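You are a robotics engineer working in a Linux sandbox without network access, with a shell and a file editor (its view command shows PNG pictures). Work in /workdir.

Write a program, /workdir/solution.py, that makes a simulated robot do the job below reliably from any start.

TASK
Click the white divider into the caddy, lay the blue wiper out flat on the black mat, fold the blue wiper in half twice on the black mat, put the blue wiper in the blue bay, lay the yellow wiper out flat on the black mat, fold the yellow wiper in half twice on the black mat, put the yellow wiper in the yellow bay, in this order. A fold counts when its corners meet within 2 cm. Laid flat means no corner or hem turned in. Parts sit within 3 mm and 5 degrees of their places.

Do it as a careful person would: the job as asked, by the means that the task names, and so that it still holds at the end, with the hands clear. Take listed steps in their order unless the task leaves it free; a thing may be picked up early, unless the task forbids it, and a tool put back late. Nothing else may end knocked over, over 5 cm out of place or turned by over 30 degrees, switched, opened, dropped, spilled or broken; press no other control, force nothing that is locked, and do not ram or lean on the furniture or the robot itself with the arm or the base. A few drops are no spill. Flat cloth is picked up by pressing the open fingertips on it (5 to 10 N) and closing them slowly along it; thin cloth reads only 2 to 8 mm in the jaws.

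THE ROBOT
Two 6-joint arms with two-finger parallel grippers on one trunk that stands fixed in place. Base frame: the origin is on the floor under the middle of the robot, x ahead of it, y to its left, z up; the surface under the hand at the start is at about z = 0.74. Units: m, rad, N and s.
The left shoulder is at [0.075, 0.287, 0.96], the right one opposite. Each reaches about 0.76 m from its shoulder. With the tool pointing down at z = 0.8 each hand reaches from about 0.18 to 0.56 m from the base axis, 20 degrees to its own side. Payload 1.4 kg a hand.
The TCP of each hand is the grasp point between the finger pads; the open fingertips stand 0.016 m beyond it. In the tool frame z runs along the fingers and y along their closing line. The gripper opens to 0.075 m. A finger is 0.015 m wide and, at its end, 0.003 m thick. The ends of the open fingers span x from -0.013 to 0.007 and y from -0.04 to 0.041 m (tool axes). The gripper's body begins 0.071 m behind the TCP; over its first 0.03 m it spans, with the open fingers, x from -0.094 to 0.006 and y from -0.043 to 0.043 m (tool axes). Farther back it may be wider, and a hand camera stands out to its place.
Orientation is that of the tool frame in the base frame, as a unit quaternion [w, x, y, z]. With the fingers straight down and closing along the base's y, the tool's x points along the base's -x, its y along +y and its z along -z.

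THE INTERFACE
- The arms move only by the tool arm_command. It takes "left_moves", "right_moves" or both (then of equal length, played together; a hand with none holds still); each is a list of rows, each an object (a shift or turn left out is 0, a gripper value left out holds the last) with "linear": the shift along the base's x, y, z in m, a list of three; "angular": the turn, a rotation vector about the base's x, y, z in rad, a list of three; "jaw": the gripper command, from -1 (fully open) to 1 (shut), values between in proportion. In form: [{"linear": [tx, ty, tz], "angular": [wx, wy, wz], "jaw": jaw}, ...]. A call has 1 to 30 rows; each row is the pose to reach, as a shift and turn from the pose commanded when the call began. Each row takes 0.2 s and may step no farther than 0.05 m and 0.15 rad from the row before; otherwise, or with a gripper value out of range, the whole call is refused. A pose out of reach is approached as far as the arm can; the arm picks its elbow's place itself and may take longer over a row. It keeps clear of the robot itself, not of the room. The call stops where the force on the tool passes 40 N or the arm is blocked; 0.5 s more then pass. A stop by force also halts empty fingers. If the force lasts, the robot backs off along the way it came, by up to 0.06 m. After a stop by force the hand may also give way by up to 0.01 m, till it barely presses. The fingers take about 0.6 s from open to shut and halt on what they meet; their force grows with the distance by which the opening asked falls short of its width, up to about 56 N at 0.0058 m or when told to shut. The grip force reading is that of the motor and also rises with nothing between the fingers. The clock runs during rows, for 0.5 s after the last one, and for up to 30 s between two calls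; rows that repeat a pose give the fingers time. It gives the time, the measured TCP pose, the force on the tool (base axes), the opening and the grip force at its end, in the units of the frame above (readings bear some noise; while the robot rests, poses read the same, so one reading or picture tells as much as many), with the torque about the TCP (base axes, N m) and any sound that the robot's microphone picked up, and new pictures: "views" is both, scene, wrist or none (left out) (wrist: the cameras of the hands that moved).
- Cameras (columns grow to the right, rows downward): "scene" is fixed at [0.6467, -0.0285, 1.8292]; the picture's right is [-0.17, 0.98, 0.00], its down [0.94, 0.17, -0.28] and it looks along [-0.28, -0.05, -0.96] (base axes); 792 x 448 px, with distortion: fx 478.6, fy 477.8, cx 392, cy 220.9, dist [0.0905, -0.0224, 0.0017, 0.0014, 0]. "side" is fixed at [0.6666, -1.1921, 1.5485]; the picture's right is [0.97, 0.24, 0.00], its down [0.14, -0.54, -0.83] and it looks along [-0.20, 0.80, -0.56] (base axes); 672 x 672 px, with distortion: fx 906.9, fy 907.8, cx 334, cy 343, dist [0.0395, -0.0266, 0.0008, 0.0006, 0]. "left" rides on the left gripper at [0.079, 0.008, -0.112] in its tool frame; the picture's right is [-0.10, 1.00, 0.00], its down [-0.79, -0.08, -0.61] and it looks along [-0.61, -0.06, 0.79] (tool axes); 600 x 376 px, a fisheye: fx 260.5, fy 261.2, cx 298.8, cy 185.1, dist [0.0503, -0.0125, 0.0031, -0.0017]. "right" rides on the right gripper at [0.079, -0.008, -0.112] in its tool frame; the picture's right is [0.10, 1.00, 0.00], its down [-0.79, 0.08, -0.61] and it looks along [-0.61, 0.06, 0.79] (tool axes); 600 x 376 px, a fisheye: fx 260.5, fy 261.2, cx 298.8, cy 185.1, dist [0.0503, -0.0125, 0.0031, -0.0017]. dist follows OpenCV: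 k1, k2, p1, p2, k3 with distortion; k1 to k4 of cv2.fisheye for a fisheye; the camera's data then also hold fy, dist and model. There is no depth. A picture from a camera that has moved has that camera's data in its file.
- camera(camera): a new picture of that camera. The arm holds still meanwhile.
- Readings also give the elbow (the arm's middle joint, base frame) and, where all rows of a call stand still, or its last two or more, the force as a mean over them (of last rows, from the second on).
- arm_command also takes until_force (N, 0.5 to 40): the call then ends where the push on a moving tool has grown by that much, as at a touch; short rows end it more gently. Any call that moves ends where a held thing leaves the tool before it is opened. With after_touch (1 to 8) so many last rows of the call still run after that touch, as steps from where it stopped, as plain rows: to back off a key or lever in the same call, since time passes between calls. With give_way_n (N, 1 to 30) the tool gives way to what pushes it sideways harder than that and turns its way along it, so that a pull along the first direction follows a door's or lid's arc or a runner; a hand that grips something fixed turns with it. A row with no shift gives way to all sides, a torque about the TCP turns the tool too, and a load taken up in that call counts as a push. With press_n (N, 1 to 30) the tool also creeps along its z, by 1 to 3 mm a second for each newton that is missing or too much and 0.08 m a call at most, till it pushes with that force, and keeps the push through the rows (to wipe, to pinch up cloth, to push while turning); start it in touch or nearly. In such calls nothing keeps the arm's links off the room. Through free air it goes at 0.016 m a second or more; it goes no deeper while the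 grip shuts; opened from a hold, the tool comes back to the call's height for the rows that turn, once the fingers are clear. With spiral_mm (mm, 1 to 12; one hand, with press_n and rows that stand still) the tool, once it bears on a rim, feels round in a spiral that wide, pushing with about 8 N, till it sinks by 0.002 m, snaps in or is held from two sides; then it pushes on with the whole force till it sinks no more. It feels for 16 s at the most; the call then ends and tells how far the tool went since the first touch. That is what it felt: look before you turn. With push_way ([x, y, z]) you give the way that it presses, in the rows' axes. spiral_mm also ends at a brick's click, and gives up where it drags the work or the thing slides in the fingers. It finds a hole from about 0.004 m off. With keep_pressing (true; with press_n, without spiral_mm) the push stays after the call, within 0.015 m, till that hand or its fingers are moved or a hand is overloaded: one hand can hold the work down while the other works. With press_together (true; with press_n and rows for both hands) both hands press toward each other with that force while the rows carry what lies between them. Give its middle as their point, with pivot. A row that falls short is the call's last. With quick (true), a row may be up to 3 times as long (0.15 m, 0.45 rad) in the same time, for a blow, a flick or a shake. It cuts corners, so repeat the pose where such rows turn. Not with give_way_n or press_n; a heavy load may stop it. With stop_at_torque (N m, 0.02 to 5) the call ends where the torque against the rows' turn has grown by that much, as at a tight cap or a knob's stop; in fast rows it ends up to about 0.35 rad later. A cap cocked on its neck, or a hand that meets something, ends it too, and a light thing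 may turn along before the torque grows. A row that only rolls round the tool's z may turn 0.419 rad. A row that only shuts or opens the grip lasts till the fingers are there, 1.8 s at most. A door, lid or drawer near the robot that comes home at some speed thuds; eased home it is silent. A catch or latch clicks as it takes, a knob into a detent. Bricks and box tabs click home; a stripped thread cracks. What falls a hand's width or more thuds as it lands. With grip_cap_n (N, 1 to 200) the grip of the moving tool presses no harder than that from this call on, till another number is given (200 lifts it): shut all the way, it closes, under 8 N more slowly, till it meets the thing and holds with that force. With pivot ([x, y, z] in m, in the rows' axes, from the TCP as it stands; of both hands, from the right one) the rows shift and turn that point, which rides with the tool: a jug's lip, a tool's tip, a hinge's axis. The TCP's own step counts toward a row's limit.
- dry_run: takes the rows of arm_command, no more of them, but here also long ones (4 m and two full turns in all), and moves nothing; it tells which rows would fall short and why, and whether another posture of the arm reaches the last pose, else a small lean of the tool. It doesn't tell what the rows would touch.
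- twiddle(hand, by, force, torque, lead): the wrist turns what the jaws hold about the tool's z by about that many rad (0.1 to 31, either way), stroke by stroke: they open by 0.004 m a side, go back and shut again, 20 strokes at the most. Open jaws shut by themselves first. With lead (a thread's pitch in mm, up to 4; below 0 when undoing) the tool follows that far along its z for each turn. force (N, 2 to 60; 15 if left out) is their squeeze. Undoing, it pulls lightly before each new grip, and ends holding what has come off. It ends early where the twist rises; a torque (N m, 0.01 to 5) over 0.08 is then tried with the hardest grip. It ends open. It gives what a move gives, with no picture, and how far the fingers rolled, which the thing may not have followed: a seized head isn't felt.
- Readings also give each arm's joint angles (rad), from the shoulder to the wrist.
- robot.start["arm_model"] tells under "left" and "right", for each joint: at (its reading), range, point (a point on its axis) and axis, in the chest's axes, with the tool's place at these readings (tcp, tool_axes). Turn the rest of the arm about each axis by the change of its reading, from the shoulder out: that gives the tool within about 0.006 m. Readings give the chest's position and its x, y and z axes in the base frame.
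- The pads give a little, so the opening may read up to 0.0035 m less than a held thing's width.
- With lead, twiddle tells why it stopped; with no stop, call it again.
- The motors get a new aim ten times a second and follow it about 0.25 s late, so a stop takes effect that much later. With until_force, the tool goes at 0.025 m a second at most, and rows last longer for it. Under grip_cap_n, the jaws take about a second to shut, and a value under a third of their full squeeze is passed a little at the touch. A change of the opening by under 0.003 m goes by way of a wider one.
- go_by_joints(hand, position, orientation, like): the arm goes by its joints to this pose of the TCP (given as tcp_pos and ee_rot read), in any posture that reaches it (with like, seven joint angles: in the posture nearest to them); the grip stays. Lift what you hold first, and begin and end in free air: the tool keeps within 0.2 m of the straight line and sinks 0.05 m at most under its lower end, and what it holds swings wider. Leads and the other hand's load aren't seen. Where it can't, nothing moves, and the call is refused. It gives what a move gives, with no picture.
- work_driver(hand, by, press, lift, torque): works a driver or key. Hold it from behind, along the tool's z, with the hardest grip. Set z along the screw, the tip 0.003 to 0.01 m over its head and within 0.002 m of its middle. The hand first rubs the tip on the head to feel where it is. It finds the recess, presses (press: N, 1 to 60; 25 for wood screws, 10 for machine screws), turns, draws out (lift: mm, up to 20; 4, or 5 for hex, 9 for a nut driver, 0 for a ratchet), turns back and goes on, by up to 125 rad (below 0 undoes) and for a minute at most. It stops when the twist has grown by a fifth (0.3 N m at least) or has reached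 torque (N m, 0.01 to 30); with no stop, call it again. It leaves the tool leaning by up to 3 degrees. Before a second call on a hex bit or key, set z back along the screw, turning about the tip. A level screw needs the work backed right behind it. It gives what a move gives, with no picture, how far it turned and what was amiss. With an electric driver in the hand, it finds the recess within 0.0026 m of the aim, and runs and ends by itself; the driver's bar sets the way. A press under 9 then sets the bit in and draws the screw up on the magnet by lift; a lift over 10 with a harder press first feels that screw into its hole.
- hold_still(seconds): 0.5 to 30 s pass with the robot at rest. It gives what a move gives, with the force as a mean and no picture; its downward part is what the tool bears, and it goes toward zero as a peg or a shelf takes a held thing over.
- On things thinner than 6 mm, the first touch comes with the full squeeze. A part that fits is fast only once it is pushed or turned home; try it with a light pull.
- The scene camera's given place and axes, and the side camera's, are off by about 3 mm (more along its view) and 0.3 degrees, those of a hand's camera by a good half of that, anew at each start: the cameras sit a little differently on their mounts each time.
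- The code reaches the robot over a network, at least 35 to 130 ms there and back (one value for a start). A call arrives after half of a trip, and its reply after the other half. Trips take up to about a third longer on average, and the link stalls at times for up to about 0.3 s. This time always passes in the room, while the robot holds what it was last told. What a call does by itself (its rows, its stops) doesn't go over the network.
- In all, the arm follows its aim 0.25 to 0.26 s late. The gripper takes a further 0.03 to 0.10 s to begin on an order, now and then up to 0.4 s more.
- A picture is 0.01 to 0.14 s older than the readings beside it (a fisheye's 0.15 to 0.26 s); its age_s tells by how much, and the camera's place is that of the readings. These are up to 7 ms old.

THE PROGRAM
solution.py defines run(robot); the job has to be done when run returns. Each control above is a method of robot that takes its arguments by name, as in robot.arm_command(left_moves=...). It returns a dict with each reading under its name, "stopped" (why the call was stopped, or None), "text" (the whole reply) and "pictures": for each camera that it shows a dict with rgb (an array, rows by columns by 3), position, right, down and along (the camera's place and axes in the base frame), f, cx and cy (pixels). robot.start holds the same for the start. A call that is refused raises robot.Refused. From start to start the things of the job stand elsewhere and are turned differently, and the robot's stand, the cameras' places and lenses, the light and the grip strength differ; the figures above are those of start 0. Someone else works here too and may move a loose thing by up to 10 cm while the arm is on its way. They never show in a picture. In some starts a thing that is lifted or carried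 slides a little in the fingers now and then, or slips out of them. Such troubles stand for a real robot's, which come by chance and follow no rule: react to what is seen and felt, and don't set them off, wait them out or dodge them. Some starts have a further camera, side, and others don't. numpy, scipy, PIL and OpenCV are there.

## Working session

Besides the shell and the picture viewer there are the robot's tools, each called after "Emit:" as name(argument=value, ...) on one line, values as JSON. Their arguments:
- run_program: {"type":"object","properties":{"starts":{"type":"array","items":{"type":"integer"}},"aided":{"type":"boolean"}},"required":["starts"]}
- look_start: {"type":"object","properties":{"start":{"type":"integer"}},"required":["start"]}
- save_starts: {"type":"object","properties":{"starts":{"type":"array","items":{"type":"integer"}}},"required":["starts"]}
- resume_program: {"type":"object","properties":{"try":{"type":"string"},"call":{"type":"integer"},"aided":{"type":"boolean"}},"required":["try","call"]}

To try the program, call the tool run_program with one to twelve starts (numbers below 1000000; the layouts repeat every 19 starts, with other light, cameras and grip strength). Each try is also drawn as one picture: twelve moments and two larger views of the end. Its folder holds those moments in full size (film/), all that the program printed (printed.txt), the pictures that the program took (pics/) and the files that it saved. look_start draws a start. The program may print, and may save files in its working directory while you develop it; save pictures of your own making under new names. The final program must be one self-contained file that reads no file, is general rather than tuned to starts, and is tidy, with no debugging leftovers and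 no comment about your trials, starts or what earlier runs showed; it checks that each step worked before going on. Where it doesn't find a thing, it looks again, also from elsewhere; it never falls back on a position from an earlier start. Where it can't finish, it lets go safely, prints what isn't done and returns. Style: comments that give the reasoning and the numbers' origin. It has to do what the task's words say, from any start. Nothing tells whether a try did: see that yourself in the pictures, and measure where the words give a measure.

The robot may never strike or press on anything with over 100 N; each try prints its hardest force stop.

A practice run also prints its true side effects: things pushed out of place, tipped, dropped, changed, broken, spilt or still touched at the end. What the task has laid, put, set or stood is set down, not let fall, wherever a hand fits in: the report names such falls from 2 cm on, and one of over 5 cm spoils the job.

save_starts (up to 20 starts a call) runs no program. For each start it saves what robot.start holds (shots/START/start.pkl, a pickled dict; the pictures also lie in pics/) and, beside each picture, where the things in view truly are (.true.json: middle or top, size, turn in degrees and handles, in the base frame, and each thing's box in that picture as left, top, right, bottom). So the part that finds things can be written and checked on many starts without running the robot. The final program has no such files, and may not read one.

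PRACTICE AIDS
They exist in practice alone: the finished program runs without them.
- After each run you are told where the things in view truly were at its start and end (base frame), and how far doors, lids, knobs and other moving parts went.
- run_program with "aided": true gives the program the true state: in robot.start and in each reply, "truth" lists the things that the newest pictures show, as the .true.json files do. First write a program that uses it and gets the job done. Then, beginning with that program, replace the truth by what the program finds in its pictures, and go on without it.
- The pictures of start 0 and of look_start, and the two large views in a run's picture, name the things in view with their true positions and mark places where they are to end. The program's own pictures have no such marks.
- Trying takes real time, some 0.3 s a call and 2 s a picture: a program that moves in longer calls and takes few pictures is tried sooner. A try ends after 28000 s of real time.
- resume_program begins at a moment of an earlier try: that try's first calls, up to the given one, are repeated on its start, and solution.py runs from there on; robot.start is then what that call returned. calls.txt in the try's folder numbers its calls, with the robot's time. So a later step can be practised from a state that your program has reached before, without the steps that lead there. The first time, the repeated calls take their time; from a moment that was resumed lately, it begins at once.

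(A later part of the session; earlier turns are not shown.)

```bash
cd /workdir; cat parts/60_outline.py parts/70_handling.py
```

```text
# ----------------------------------------------------------------------------------------------
# Seeing a wiper: a square of stiffish cloth, known by its colour and read by its outline.
# ----------------------------------------------------------------------------------------------

WIPER_SIDE, PLY = 0.285, 0.0025


def hue(view, colour):
    """How much of the colour each point has: in grey levels, and as 1 for cloth, 0 for the mat."""
    red, _, blue = np.moveaxis(cv2.GaussianBlur(view.rgb, (0, 0), 1), -1, 0)
    tint, usual = (blue - red, 0.44) if colour == "blue" else (red - blue, 0.66)
    return tint, tint / (blue + red + 20) / usual


def cloth_mask(view, colour):
    """Where a top view shows the colour, with the border halfway through the lens's blur."""
    tint, share = hue(view, colour)
    rough, blur = share > 0.57, round(0.003 / view.pitch)
    border = morph(rough, cv2.MORPH_GRADIENT, blur)
    full = cv2.dilate(tint, np.ones((2 * blur + 5,) * 2))
    return np.where(border, tint > 0.45 * full, rough) & view.seen


class Corner:
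    """A corner of an outline, with the directions in which its two edges leave it."""

    def __init__(self, points, index):
        # The edges are read from 6 to 24 mm off the corner, where the lens has not rounded them.
        edges = [points[(index + s * np.arange(3, 13)) % len(points)] for s in (1, -1)]
        self.ahead, self.back = (unit(np.polyfit(np.arange(10), e, 1)[0]) for e in edges)
        self.index, self.tip = index, points[index]
        self.angle = (heading(self.back) - heading(self.ahead)) % 360
        self.inward = heading(self.ahead) + self.angle / 2
        normals = np.cross(UP, [self.ahead, self.back])
        offsets = [(e - self.tip) @ n for e, n in zip(edges, normals)]
        beyond = np.linalg.lstsq(normals, np.mean(offsets, 1), rcond=0.2)[0]
        self.tip = self.tip + beyond
        # A corner of the cloth itself is square and pointed; the end of a pleat is round.
        self.doubt = (((self.angle - 90) / 22) ** 2 + (max(norm(beyond) - 0.002, 0) / 0.003) ** 2
                      + (np.std(offsets, 1).max() / 0.0008) ** 2)


class Outline:
    """What shows of a wiper from above."""

    STEP = 0.002

    def __init__(self, view, mask):
        self.view, self.mask = view, mask
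        self.share = mask.sum() * (view.pitch / WIPER_SIDE) ** 2  # 1 when it lies flat
        self.middle = view.points[mask].mean(0)
        self.depth = cv2.distanceTransform(mask.astype(np.uint8), cv2.DIST_L2, 5) * view.pitch
        contours, _ = cv2.findContours(mask.astype(np.uint8), cv2.RETR_EXTERNAL,
                                       cv2.CHAIN_APPROX_NONE)
        ring = gaussian_filter1d(view.place(max(contours, key=len)), 1.5, axis=0, mode="wrap")
        way = np.cumsum(norm(ring - np.roll(ring, 1, axis=0), axis=1))
        self.points = np.column_stack([np.interp(np.arange(0, way[-1], self.STEP), way, axis,
                                                 period=way[-1]) for axis in ring.T])
        ahead, back = (np.roll(self.points, s, axis=0) - self.points for s in (-8, 8))
        self.bend = wrap(heading(ahead.T) - heading(-back.T))  # anticlockwise: above 0 if convex
        peaks = (self.bend == maximum_filter1d(self.bend, 15, mode="wrap")) & (self.bend > 35)
        self.corners = [Corner(self.points, index) for index in np.flatnonzero(peaks)]

    @classmethod
    def find(cls, cam, bench, colour):
        """The wiper-sized patch of the colour nearest to the mat, outside the caddy, or None."""
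        low, high = BENCH_LOW, BENCH_HIGH
        for pitch in (0.003, 0.001):
            view = TopView(cam, low, high, MAT_Z + PLY, pitch)
            mask = cloth_mask(view, colour) & (depth_inside(bench.caddy_outline(), view.points) < 0)
            _, labels = cv2.connectedComponents(morph(mask, cv2.MORPH_OPEN, 2).astype(np.uint8))
            shares = np.bincount(labels.ravel())[1:] * (pitch / WIPER_SIDE) ** 2
            sized = 1 + np.flatnonzero((shares > 0.08) & (shares < 1.2))
            distances = [norm(view.points[labels == label].mean(0) - bench.mat) for label in sized]
            if min(distances, default=1) > 0.6:  # beyond that, it is somebody else's cloth
                return None
            patch = labels == sized[np.argmin(distances)]
            low, high = view.points[patch].min(0) - 0.06, view.points[patch].max(0) + 0.06
        return cls(view, binary_fill_holes(patch))

    def hems(self):
        """(doubt, corner, next corner) for stretches that may be a whole hem, likeliest first."""
        found = []
        for first, second in itertools.permutations(self.corners, 2):
            steps = (second.index - first.index) % len(self.points)
            short = WIPER_SIDE - steps * self.STEP  # waves take up some of its length
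            if -0.03 < short < 0.15:
                bend = np.roll(self.bend, -first.index)[10:steps - 9]
                kinks = (min(bend.min(), 0) / 30) ** 2 + (max(bend.max(), 0) / 60) ** 2
                found.append((first.doubt + second.doubt + kinks + (short / 0.06) ** 2,
                              first, second))
        return sorted(found, key=lambda hem: hem[0])


class Quad:
    """The four-cornered figure that a spread or folded wiper's outline makes.

    Its corners run anticlockwise: near right, far right, far left, near left.
    """

    def __init__(self, outline):
        points = outline.points
        middle, size, angle = cv2.minAreaRect(points[:, :2].astype(np.float32))
        corners = np.roll(rectangle(at(middle, points[0, 2]), *size, angle),
                          round(angle / 90), axis=0)
        for _ in range(2):
            corners = np.array([self._meeting(points, corners[i], corners[[i - 1, i - 3]])
                                for i in range(4)])
        self.corners, self.middle = corners, corners.mean(0)
        edges = np.roll(corners, -1, axis=0) - corners
        self.sides = norm(edges, axis=1)
        self.angle = np.average(wrap(heading(edges.T) - [0, 90, 180, 270]), weights=self.sides)
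        apart = norm(points[:, None] - corners, axis=-1)
        outs = np.array([toward(self.angle + 90 * i - 135) for i in range(4)])
        reach, aside = points @ outs.T, points @ np.cross(UP, outs).T
        # The outline's width 5 mm short of each tip: 15 mm with blur, twice that if turned in.
        self.bluntness = np.ma.array(aside, mask=reach < reach.max(0) - 0.005).ptp(0).filled()
        self.waviness = np.abs(depth_inside(corners, points[apart.min(1) > 0.025])).max(initial=0)

    @staticmethod
    def _meeting(points, corner, neighbours):
        """Where the two edges meet, read far enough from the corner to skip a turned-in tip."""
        normals, offsets = [], []
        for along in map(unit, neighbours - corner):
            across = np.cross(UP, along)
            s, t = (points - corner) @ along, (points - corner) @ across
            near = (s > 0.022) & (s < 0.07) & (np.abs(t) < 0.8 * s)
            slope, offset = np.polyfit(s[near], t[near], 1) if near.sum() > 9 else (0, 0)
            normals.append(across - np.clip(slope, -0.5, 0.5) * along)
            offsets.append(offset)
        return corner + np.linalg.lstsq(normals, offsets, rcond=None)[0]


# ----------------------------------------------------------------------------------------------
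# Handling cloth with the fingertips.
# ----------------------------------------------------------------------------------------------

PINCH = 0.04  # the least opening that gathers a ridge tall enough to hold
MARGIN = 0.016  # nearer to a hem, a closing finger slides off it
HOVER = 0.07  # from here a hand's camera sees both the cloth and enough landmarks
BITE = 0.028  # of a hem, this much makes a loop that holds, yet springs flat when let go


def lean(turn, way, angle):
    """The orientation with the wrist swung toward the heading way."""
    return Rotation.from_rotvec(toward(way + 90) * np.radians(angle)) * turn


class Scoop:
    """A grip on an edge: one finger pins the cloth, the other sweeps the edge up against it."""

    def __init__(self, pin, out, yaw, tilt, bite=BITE):
        self.pin, self.out, self.yaw, self.tilt = pin, out, yaw, tilt
        self.gap = bite + 0.012
        self.shut = pin, tool(yaw, tilt)

    def pose(self, misses):
        """Rolled by 2 degrees, the sweeping finger stands a ply lower than the other. A miss
        means that it rode over the edge, or else that the other did not pin: try both ways."""
        return (self.pin + toward(self.out) * self.gap / 2,
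                lean(self.shut[1], self.out, (2, 4, 0.5)[misses % 3]))


class Handling:
    """The moves from which a wiper's steps are made."""

    def __init__(self, work, colour):
        self.work, self.arms, self.bench, self.colour = work, work.arms, work.bench, colour
        self.hand = work.arms.hand
        self.outline = self.other = self.doubted = None
        self.misses = dict.fromkeys(HANDS, 0)

    def see(self):
        for cam in self.work.viewpoints("left"):
            self.outline = Outline.find(cam, self.bench, self.colour)
            self.other = Outline.find(cam, self.bench, "yellow") if self.colour == "blue" else None
            if self.outline:
                return self.outline
        raise Trouble("it is nowhere to be seen")

    def on_mat(self, wish, length, width):
        """The place nearest to wish for a piece this size: on the mat, clear of the other wiper."""
        places = TopView.grid(wish - 0.25, wish + 0.25, MAT_Z, 0.005).reshape(-1, 3)
        corners = places[:, None] + rectangle(np.zeros(3), length, width, 0)
        lack = np.maximum(0.02 - depth_inside(self.bench.mat_outline, corners).min(1), 0)
        if self.other:
            clear = np.abs(self.other.points[::4, :2] - places[:, None, :2]) - (length / 2, width / 2)
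            lack += 0.5 * np.maximum(0.04 - clear.max(-1).min(-1), 0)
        return places[np.argmin(norm(places - wish, axis=1) + 6 * lack)]

    def lies_on_mat(self, quad):
        return depth_inside(self.bench.mat_outline, quad.corners).min() > 0.002

    def surface(self, point):
        return at(point, self.bench.ground(point) + PLY / 2)

    def still_there(self, cam, point):
        """Whether a hand's camera shows the cloth round a point as the outline has it."""
        view = TopView(cam, point - 0.04, point + 0.04, self.outline.view.z, 0.001)
        expected = sample(self.outline.mask.astype(np.float32), self.outline.view.cell(view.points))
        _, found = hue(view, self.colour)  # in the hand's shadow it falls to a third
        missing, extra = (morph(wrong & view.seen, cv2.MORPH_OPEN, 3).sum() / (view.seen.sum() + 1)
                          for wrong in ((found < 0.2) & (expected > 0.5),
                                        (found > 0.6) & (expected < 0.5)))
        print("TEST still", round(missing, 2), round(extra, 2))
        # Seen aslant, a heap also covers ground behind it. If the next overview shows the wiper
        # where it was, the alarm is not believed again.
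        unmoved = self.doubted is not None and norm(self.doubted - self.outline.middle) < 0.004
        if unmoved or (missing < 0.1 and extra < 0.2):
            return True
        self.doubted = self.outline.middle
        return False

    def touch(self, poses, gap, force):
        """Set the open fingertips on the cloth and press."""
        arms = self.arms
        over = {name: self.hand[name].leaning(tip + HOVER * UP, turn)
                for name, (tip, turn) in poses.items()}
        need(arms.travel(over, gap=gap, views="wrist"), "a hand could not get there")
        for name, (tip, _) in poses.items():
            need(self.still_there(arms.look(name), tip), "it has been moved")
        down = {name: [self.hand[name].leaning(tip + height * UP, turn) for height in (0.015, 0.002)]
                for name, (tip, turn) in poses.items()}
        need(arms.move(down, speed=0.06), "a hand was blocked")
        arms.stay(poses, [None] * 4, press_n=force)

    def pinch(self, poses):
        self.touch(poses, PINCH, 7)
        self.arms.stay(poses, [PINCH * 2 / 3, PINCH / 3, 0, 0], press_n=7)
        self.tighten(poses)
        self.check_grip(poses)

    def scoop(self, grips, hold=0.0, force=8):
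        arms, rows = self.arms, {}
        self.touch({name: grip.pose(self.misses[name]) for name, grip in grips.items()},
                   {name: grip.gap for name, grip in grips.items()}, force)
        DEBUG("pressed", self, grips)
        for name, grip in grips.items():
            tip, turn = arms.commanded[name]
            rows[name] = [(tip - toward(grip.out) * 0.45 * (grip.gap - gap), turn, gap)
                          for gap in (*np.linspace(grip.gap, hold, 6)[1:], hold)]
        arms.play(rows, press_n=force)
        self.tighten(grips)
        DEBUG("scooped", self, grips)
        self.misses.update({name: (self.misses[name] + 1) * (not self.holds(name)) for name in grips})
        self.check_grip(grips)

    def tighten(self, names):
        """Fingers that rub on the mat are slow: give them time to reach their full squeeze."""
        if min(map(self.arms.squeeze, names)) < 25:
            self.arms.stay(names, [0, 0])

    def holds(self, name):
        """Shut on a ridge of cloth the jaws read 2 mm, and under 0.5 mm on nothing."""
        return self.arms.gap(name) > 0.0005 and self.arms.squeeze(name) > 1.5

    def check_grip(self, names):
        need(all(map(self.holds, names)), "it is not in the fingers")

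    def carry(self, ways, **options):
        need(self.arms.move(ways, **options), "a hand could not go on")
        self.check_grip(ways)

    def let_go(self, names, gap=0.05):
        self.arms.stay(names, [gap / 2, gap, gap])
        self.arms.rise(names, 0.05)

    def put_down(self):
        """Lower whatever a hand still holds to the bench, and free the hands."""
        arms = self.arms
        poses = {name: arms.where(name) for name in HANDS}
        busy = [name for name in HANDS if norm(poses[name][0] - PARKED[name][0]) > 0.05]
        holding = [name for name in busy if arms.gap(name) < 0.02
                   and poses[name][0][2] > TABLE_Z + 0.03]
        if holding:
            shift = self.bench.mat[0] - 0.07 - np.mean([poses[name][0][0] for name in holding])
            arms.move({name: self.hand[name].leaning(at(poses[name][0] + [shift, 0, 0], MAT_Z + 0.015),
                                                     tool(yaw_and_tilt(poses[name][1])[0], 15))
                       for name in holding}, speed=0.1)
        if busy:
            arms.stay(busy, [0.02, 0.05, 0.05])
            arms.rise(busy, HOVER)

    def slide(self, paths, turn=0.0, gap=0.01):
        """Press lightly and push the cloth along: it clings to the pads more than to the mat."""
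        ways = {}
        for name, path in paths.items():
            yaws = self.hand[name].bearing(np.mean(path, 0)) + np.linspace(-turn, turn, len(path)) / 2
            ways[name] = [self.hand[name].pose(self.surface(place), yaw, 10)
                          for place, yaw in zip(path, yaws)]
        self.touch({name: way[0] for name, way in ways.items()}, gap, 3)
        sunk = {name: (self.arms.where(name)[0] - way[0][0]) * UP for name, way in ways.items()}
        self.arms.move({name: [(tip + sunk[name], turn) for tip, turn in way[1:]]
                        for name, way in ways.items()}, speed=0.05, press_n=3, rest=1)
        self.arms.rise(paths, HOVER)

    def turn(self, middle, goal, spots, angle):
        """Slide the whole wiper round by angle and its middle to goal, with a hand on each spot."""
        self.slide({name: [mix(middle, goal, share) + spun(spot - middle, share * angle)
                           for share in np.linspace(0, 1, 7)] for name, spot in zip(HANDS, spots)},
                   angle, gap=0.03)
```

```bash
cd /workdir; cat parts/75_flat.py parts/80_fold.py; cat solution.py
```

```text
class LayFlat(Handling):
    """Hang the wiper from the two ends of a hem, draw it out over the mat, and smooth it."""

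    RELEASE = 0.028  # let go this high, a held hem has room to uncurl; the rest lies already

    def __init__(self, work, colour):
        super().__init__(work, colour)
        self.place = None
        self.best_share = 0
        self.tried = []  # outward headings of the hems that have been hung to no avail

    def run(self):
        unsmoothed = None
        for _ in range(12):
            outline = self.see()
            # Between the hands, and so far out that they can face each other clear of the trunk.
            self.place = self.on_mat(np.array([0.435, -0.03, MAT_Z]), WIPER_SIDE, WIPER_SIDE)
            quad = Quad(outline)
            slack = WIPER_SIDE - quad.sides.min()
            opened = outline.share > 0.9 and quad.bluntness.max() < 0.024 and quad.waviness < 0.015
            print("TEST quad", round(outline.share, 3), (quad.sides * 1e3).round(), (quad.bluntness * 1e3).round(), round(quad.waviness * 1e3), round(quad.angle))
            if opened and slack < 0.009 and self.lies_on_mat(quad):
                return
            try:
                # Slack that smoothing doesn't lessen is a pleat or a hem turned in.
                if opened and (unsmoothed is None or slack < unsmoothed - 0.003):
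                    unsmoothed = slack
                    self.smooth(quad)
                else:
                    unsmoothed = None
                    self.spread()
            except Trouble as trouble:
                print(f"Laying the {self.colour} wiper flat: {trouble}; trying again.")
                self.put_down()
        raise Trouble("it does not lie flat")

    def spread(self):
        """Hang it from the likeliest hem, or first tow that hem to where both hands reach it."""
        if self.outline.share > self.best_share + 0.08:
            self.best_share, self.tried = self.outline.share, []
        options = []
        for doubt, first, second in self.outline.hems()[:6]:
            held, out = self.hem_grips(first, second), heading(second.tip - first.tip) - 90
            effort = 6 if not held else sum(grip.tilt + 80 - abs(yaw)
                                            for grip, yaw, _ in held.values()) / 70
            repeats = sum(abs(wrap(out - before)) < 45 for before in self.tried)
            options.append((doubt + effort + 7 * repeats, first, second, held, out))
        _, first, second, held, out = min(need(options or None, "no hem shows"),
                                          key=lambda option: option[0])
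        if held:
            turned = self.hang(held) - out
        elif norm(self.outline.middle - self.place) < 0.1 and abs(wrap(out, 180)) > 30:
            turned = self.swivel(-wrap(out, 180))
        else:
            turned = self.tow(first, second)
        self.tried = [before + turned for before in self.tried + [out] * bool(held)]

    def smooth(self, quad):
        """Slide the two corners that lack the most of their proper distance to their places."""
        middle, angle = (quad.middle, quad.angle) if self.lies_on_mat(quad) else (self.place, 0)
        # Only a little oversize: pulled harder on the bias, the weave would shear to a rhombus.
        square = rectangle(at(middle, quad.middle[2]), *[WIPER_SIDE + 0.005] * 2, angle)
        pair = max(([2, 1], [2, 0], [3, 1], [3, 0]), key=lambda pair:
                   norm(np.subtract(*square[pair])) - norm(np.subtract(*quad.corners[pair])))
        print("TEST smooth", pair)
        self.slide({name: np.array([quad.corners[i], square[i]])
                    + 0.03 * unit(quad.middle - quad.corners[i]) for name, i in zip(HANDS, pair)})

    def corner_grips(self, name, corner, tilts=(10, 20, 30)):
        """The scoops with which a hand can take a corner: over either edge, or over its tip."""
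        for skew, bite, aside in ((-45, BITE, -0.016), (0, 0.036, 0), (45, BITE, 0.016)):
            out = corner.inward + 180 + skew
            pin = self.surface(corner.tip - toward(out) * bite + toward(out + 90) * aside)
            if self.bench.ground(pin + toward(out) * (bite + 0.02)) < self.bench.ground(pin):
                continue  # the sweeping finger would catch on the mat's edge
            for yaw, least in itertools.product((wrap(out + 90), wrap(out - 90)), tilts):
                tilt = self.hand[name].least_tilt(pin + toward(out) * 0.033, yaw, least)
                if tilt is not None:
                    yield Scoop(pin, out, yaw, tilt, bite)

    def hem_grips(self, first, second):
        """For each hand (scoop, yaw once spread, distance from its corner along the hem), or None."""
        ends = sorted([(first, first.inward - 45), (second, second.inward + 45)],
                      key=lambda end: -end[0].tip[1])
        if ends[0][0].tip[1] - ends[1][0].tip[1] < 0.1:
            return None
        options = [[(grip, wrap(grip.yaw - hem - 90 * SIDE[name]),
                     (grip.pin - corner.tip) @ toward(hem))
                    for grip in self.corner_grips(name, corner)
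                    if -1 < wrap(grip.yaw - hem) * SIDE[name] < 91]
                   for name, (corner, hem) in zip(HANDS, ends)]
        pairs = [pair for pair in itertools.product(*options)
                 if hands_apart(grip.shut for grip, _, _ in pair)]
        # Hands that face each other hold the cloth in its own plane, so it hangs without pleats.
        best = min(pairs, key=lambda pair: sum(grip.tilt - abs(yaw) for grip, yaw, _ in pair),
                   default=None)
        return best and dict(zip(HANDS, best))

    def hang(self, held):
        grips = {name: grip for name, (grip, _, _) in held.items()}
        left, right = (grips[name].pin for name in HANDS)
        way = toward(0 if np.cross(left - right, self.outline.middle - right)[2] > 0 else 180)
        drop = WIPER_SIDE - 0.02  # what hangs below the fingertips
        end = self.place + way * (drop - WIPER_SIDE / 2)

        def path(*stations):
            return {name: [self.hand[name].leaning(
                end + toward(90 * SIDE[name]) * (WIPER_SIDE / 2 - used) - way * back + UP * height,
                tool(yaw, 10)) for back, height in stations] for name, (_, yaw, used) in held.items()}

        print("TEST hang", [(round(yaw), round(grip.tilt)) for grip, yaw, _ in held.values()])
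        self.scoop(grips)
        self.carry({name: self.hand[name].leaning(grip.pin + 0.05 * UP, grip.shut[1])
                    for name, grip in grips.items()}, speed=0.1)
        above = (end - self.outline.middle) @ way
        self.carry(path((above, 0.15), (above, drop + 0.03), (drop + 0.04, drop + 0.012)), speed=0.1,
                   rest=4)
        DEBUG("hung", self)
        self.carry(path((drop - 0.02, drop - 0.016), (0.03, 0.04), (0, self.RELEASE)), speed=0.08)
        self.let_go(HANDS)
        return heading(way)

    def swivel(self, angle):
        """Turn it where it lies, pressing at the two ends of a line through its middle."""
        outline = self.outline
        inner = outline.view.points[outline.depth > 0.6 * min(outline.depth.max(), 0.04)]
        spots = [inner[norm(inner - outline.middle - side * 0.1 * toward(90 - angle / 2),
                            axis=1).argmin()] for side in (1, -1)]
        print("TEST swivel", round(angle))
        self.turn(outline.middle, self.place, spots, angle)
        return angle

    def tow(self, first, second):
        """Tow it by one corner, so that the hem trails across the mat between the hands."""
        options, middle = [], self.outline.middle
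        goals = TopView.grid(self.place - 0.15, self.place + 0.151, MAT_Z, 0.03).reshape(-1, 3)
        for (corner, other), name in itertools.product(((first, second), (second, first)), HANDS):
            # The middle follows like a trailer, whose angle to the course dies away on a tractrix.
            pull, length = heading(corner.tip - middle), norm(corner.tip - middle) + 0.03
            askew = wrap(heading((goals - corner.tip).T) - pull)
            turns = askew - 2 * np.degrees(np.arctan(np.tan(np.radians(askew / 2)) * np.exp(
                -norm(goals - corner.tip, axis=1) / length)))
            ends = goals - [length * toward(pull + turn) for turn in turns]
            costs = (np.abs(wrap(heading(corner.tip - other.tip) + turns - 90, 180))
                     + 500 * norm(ends - self.place, axis=1) + 2 * np.maximum(np.abs(askew) - 60, 0))
            for grip in self.corner_grips(name, corner, (10,)):
                for i in np.argsort(costs)[:25]:
                    tilt = self.hand[name].least_tilt(goals[i], grip.yaw + turns[i])
                    if tilt is not None:
                        skew = abs(wrap(grip.out - corner.inward - 180))
                        options.append((costs[i] + grip.tilt + (tilt + skew) / 2, name, grip,
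                                        goals[i], turns[i]))
                        break
        _, name, grip, goal, turn = min(need(options or None, "no corner is within reach"),
                                        key=lambda option: option[0])
        print("TEST tow", name, round(grip.yaw), round(grip.tilt), goal[:2], round(turn))
        self.scoop({name: grip})
        self.carry({name: [self.hand[name].pose(mix(grip.pin, goal, share ** 2) + 0.02 * UP,
                                                grip.yaw + share * turn)
                           for share in np.linspace(0, 1, 4)]}, speed=0.1)
        self.let_go([name])
        return turn


class FirstFold(Handling):
    """Lift the flat wiper by the middles of its side hems: its halves then hang equally long."""

    def run(self):
        quad = Quad(self.see())
        middles = {"left": quad.corners[2:].mean(0), "right": quad.corners[:2].mean(0)}
        across = heading(middles["left"] - middles["right"])
        self.pinch({name: self.hand[name].pose(
            self.surface(middles[name] - SIDE[name] * MARGIN * toward(across)),
            across - 90 - 90 * SIDE[name], 15) for name in HANDS})
        drop = WIPER_SIDE / 2 - 0.01
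        crease = self.on_mat(SecondFold.STRIP - [0.02, 0, 0], WIPER_SIDE / 2, WIPER_SIDE)
        crease[0] -= WIPER_SIDE / 4 - 0.01

        def path(*stations):
            return {name: [self.hand[name].leaning(
                crease + [ahead, SIDE[name] * (WIPER_SIDE / 2 - MARGIN + 0.004), height],
                tool(-90 * SIDE[name], 15)) for ahead, height in stations] for name in HANDS}

        self.arms.rise(HANDS, 0.06, speed=0.08)
        self.carry(path((drop + 0.07, drop + 0.02)), speed=0.08, rest=4)
        DEBUG("hung1", self)
        self.carry(path((drop + 0.035, drop - 0.015), (drop - 0.03, drop - 0.04), (0.01, 0.014),
                        (0, 0.007)), speed=0.07)
        self.let_go(HANDS, 0.035)


class SecondFold(Handling):
    STRIP = np.array([0.44, -0.03, MAT_Z])  # here both hands reach it from their sides
    TILT = {"left": 29, "right": 29}
    INSET = {"left": 0.02, "right": 0.026}

    def run(self):
        quad = self.line_up()
        self.take(quad)
        self.lay(quad)

    def line_up(self):
        """Turn the strip clockwise to lie straight ahead, with its open side on the right."""
        wish = np.maximum(self.STRIP, self.bench.mat - [1, 0.04, 1])  # room beside the caddy
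        place = self.on_mat(wish, WIPER_SIDE - 0.02, WIPER_SIDE / 2)
        for _ in range(4):
            quad = Quad(self.see())
            angle = quad.angle + 90 * (quad.sides[1] > quad.sides[0])
            print("TEST strip", (quad.sides * 1e3).round(), (quad.bluntness * 1e3).round(), round(quad.waviness * 1e3), round(angle), quad.middle - place)
            DEBUG("strip", self)
            if abs(angle) < 8 and np.all(abs(quad.middle - place) < (0.015, 0.02, 1)):
                return quad
            self.turn(quad.middle, place, quad.middle + spun([[0.07, 0.04, 0], [-0.09, -0.04, 0]], angle),
                      -angle)
        raise Trouble("the strip cannot be turned")

    def off_middle(self, name, quad):
        """How far along the strip the fingertips are from the middle of the side they hold."""
        cam = self.arms.look(name)
        tip, ends = cam["hand"][0], quad.corners[2:] if name == "left" else quad.corners[:2]
        view = TopView(cam, tip - (0.19, 0.07, 0), tip + (0.19, 0.07, 0), MAT_Z + 2 * PLY, 0.0007)
        points = spun(view.points[morph(cloth_mask(view, self.colour), cv2.MORPH_OPEN, 1)] - tip, -quad.angle)
        along = points[np.abs(points[:, 1]) < 0.008, 0]
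        need(len(along) > 100, "the strip is not in view")
        by_landmarks = (tip - ends.mean(0)) @ toward(quad.angle)
        DEBUG("off", self, cam, name, along, by_landmarks)
        if abs(np.ptp(along) - norm(ends[0] - ends[1])) > 0.008:
            return by_landmarks
        return mix(by_landmarks, -(along.min() + along.max()) / 2, 0.5)

    def take(self, quad):
        arms, way = self.arms, toward(quad.angle)
        sides = {"left": quad.corners[2:].mean(0), "right": quad.corners[:2].mean(0)}
        self.touch({name: (at(sides[name], MAT_Z) + spun([P["bias"], -SIDE[name] * self.INSET[name], 1.5 * PLY], quad.angle),
                           tool(quad.angle - 90 * SIDE[name], self.TILT[name])) for name in HANDS}, P["seed"], P["F"])
        for _ in range(3):
            miss = {name: P["bias"] - self.off_middle(name, quad) for name in HANDS}
            if max(map(abs, miss.values())) < 0.002:
                break
            arms.glide({name: [(tip + miss[name] * way + height * UP, turn) for height in (0.02, 0.004)]
                        for name, (tip, turn) in arms.commanded.items()}, speed=0.05)
            arms.stay(HANDS, [None] * 4, press_n=P["F"], views="wrist")
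        arms.stay(HANDS, [*np.linspace(P["seed"], P["nip"], 5)[1:], P["nip"]], press_n=P["F"], views="wrist")
        DEBUG("seed", self, quad)
        arms.play({name: [(tip + height * UP, turn, gap) for height, gap in
                          ((0.01, 0.014), (0.02, 0.02), (0.02, 0.04), (0.02, P["wide"]), (0.02, P["wide"]), (0.012, None), (0.004, None))]
                   for name, (tip, turn) in arms.commanded.items()})
        arms.stay(HANDS, [None] * 4, press_n=P["F"], views="wrist")
        DEBUG("wide", self, quad)
        arms.stay(HANDS, [*np.linspace(P["wide"], P["narrow"], 7)[1:], P["narrow"]], press_n=P["F"], views="wrist")
        DEBUG("ruck", self, quad)
        if P["lift"]:
            arms.glide({name: (tip + P["lift"] * UP, turn) for name, (tip, turn) in arms.commanded.items()}, rest=1)
            arms.stay(HANDS, [0.014, 0.007, P["hold"], P["hold"], P["hold"]], views="wrist")
        else:
            arms.stay(HANDS, [0.014, 0.007, P["hold"], P["hold"], P["hold"]], press_n=P["F"], views="wrist")
        DEBUG("held", self, quad)

    def lay(self, quad):
        arms, drop = self.arms, WIPER_SIDE / 2 - 0.025
        crease = self.on_mat(at((0.47, quad.middle[1]), MAT_Z), WIPER_SIDE / 2, WIPER_SIDE / 2) - [0.05, 0, 0]

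        def path(*stations):
            return {name: [self.hand[name].leaning(
                crease + [ahead, SIDE[name] * (quad.sides[1::2].mean() / 2 - self.INSET[name] + P["taut"]), height],
                lean(tool(-90 * SIDE[name], self.TILT[name]), 180, P["roll"])) for ahead, height in stations] for name in HANDS}

        arms.rise(HANDS, 0.08, speed=0.06)
        self.carry(path((drop + 0.06, drop + 0.03)), speed=0.08, rest=4)
        DEBUG("hung", self)
        self.carry(path((drop + 0.035, drop - 0.01), (drop - 0.03, drop - 0.035), (0.01, 0.02),
                        (0, 0.012)), speed=0.07)
        DEBUG("down", self)
        arms.stay(HANDS, [0.012, 0.022, 0.022])
        arms.glide({name: (tip - turn.apply([0, 0, 0.05]), turn) for name, (tip, turn) in arms.commanded.items()},
                   speed=0.05, gap=0.03)
        arms.move({name: self.hand[name].leaning(arms.where(name)[0] + [0, 0.04 * SIDE[name], 0.05],
                                                 tool(-70 * SIDE[name], 20)) for name in HANDS})


P = dict(F=5, bias=0.001, seed=0.04, nip=0.008, wide=0.06, narrow=0.022, lift=0.012, hold=0, taut=0, roll=45)
import sys; sys.path.insert(0,'/workdir')
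from dev import *
import dev
@guard
def run(robot):
    fix_start(robot); w=Workplace(robot); col='blue' if seed()<57 else 'yellow'
    stack=pinch_hooks(col); Handling.see=dev._see
    f=SecondFold(w,col)
    if TRUTH[col+' wiper']['lies_open']>0.8:
        C=own(col); C=C[np.argsort([heading(p-C.mean(0)) for p in C])]; v=unit(C[2]+C[3]-C[0]-C[1]); print('TEST flat shear',((C[1]-C[0])@v*1e3).round(),((C[2]-C[3])@v*1e3).round())
        FirstFold(w,col).run()
    f.run(); q=Quad(dev.see(f)); stack('end'); print('TEST quad',(q.sides*1e3).round())
```

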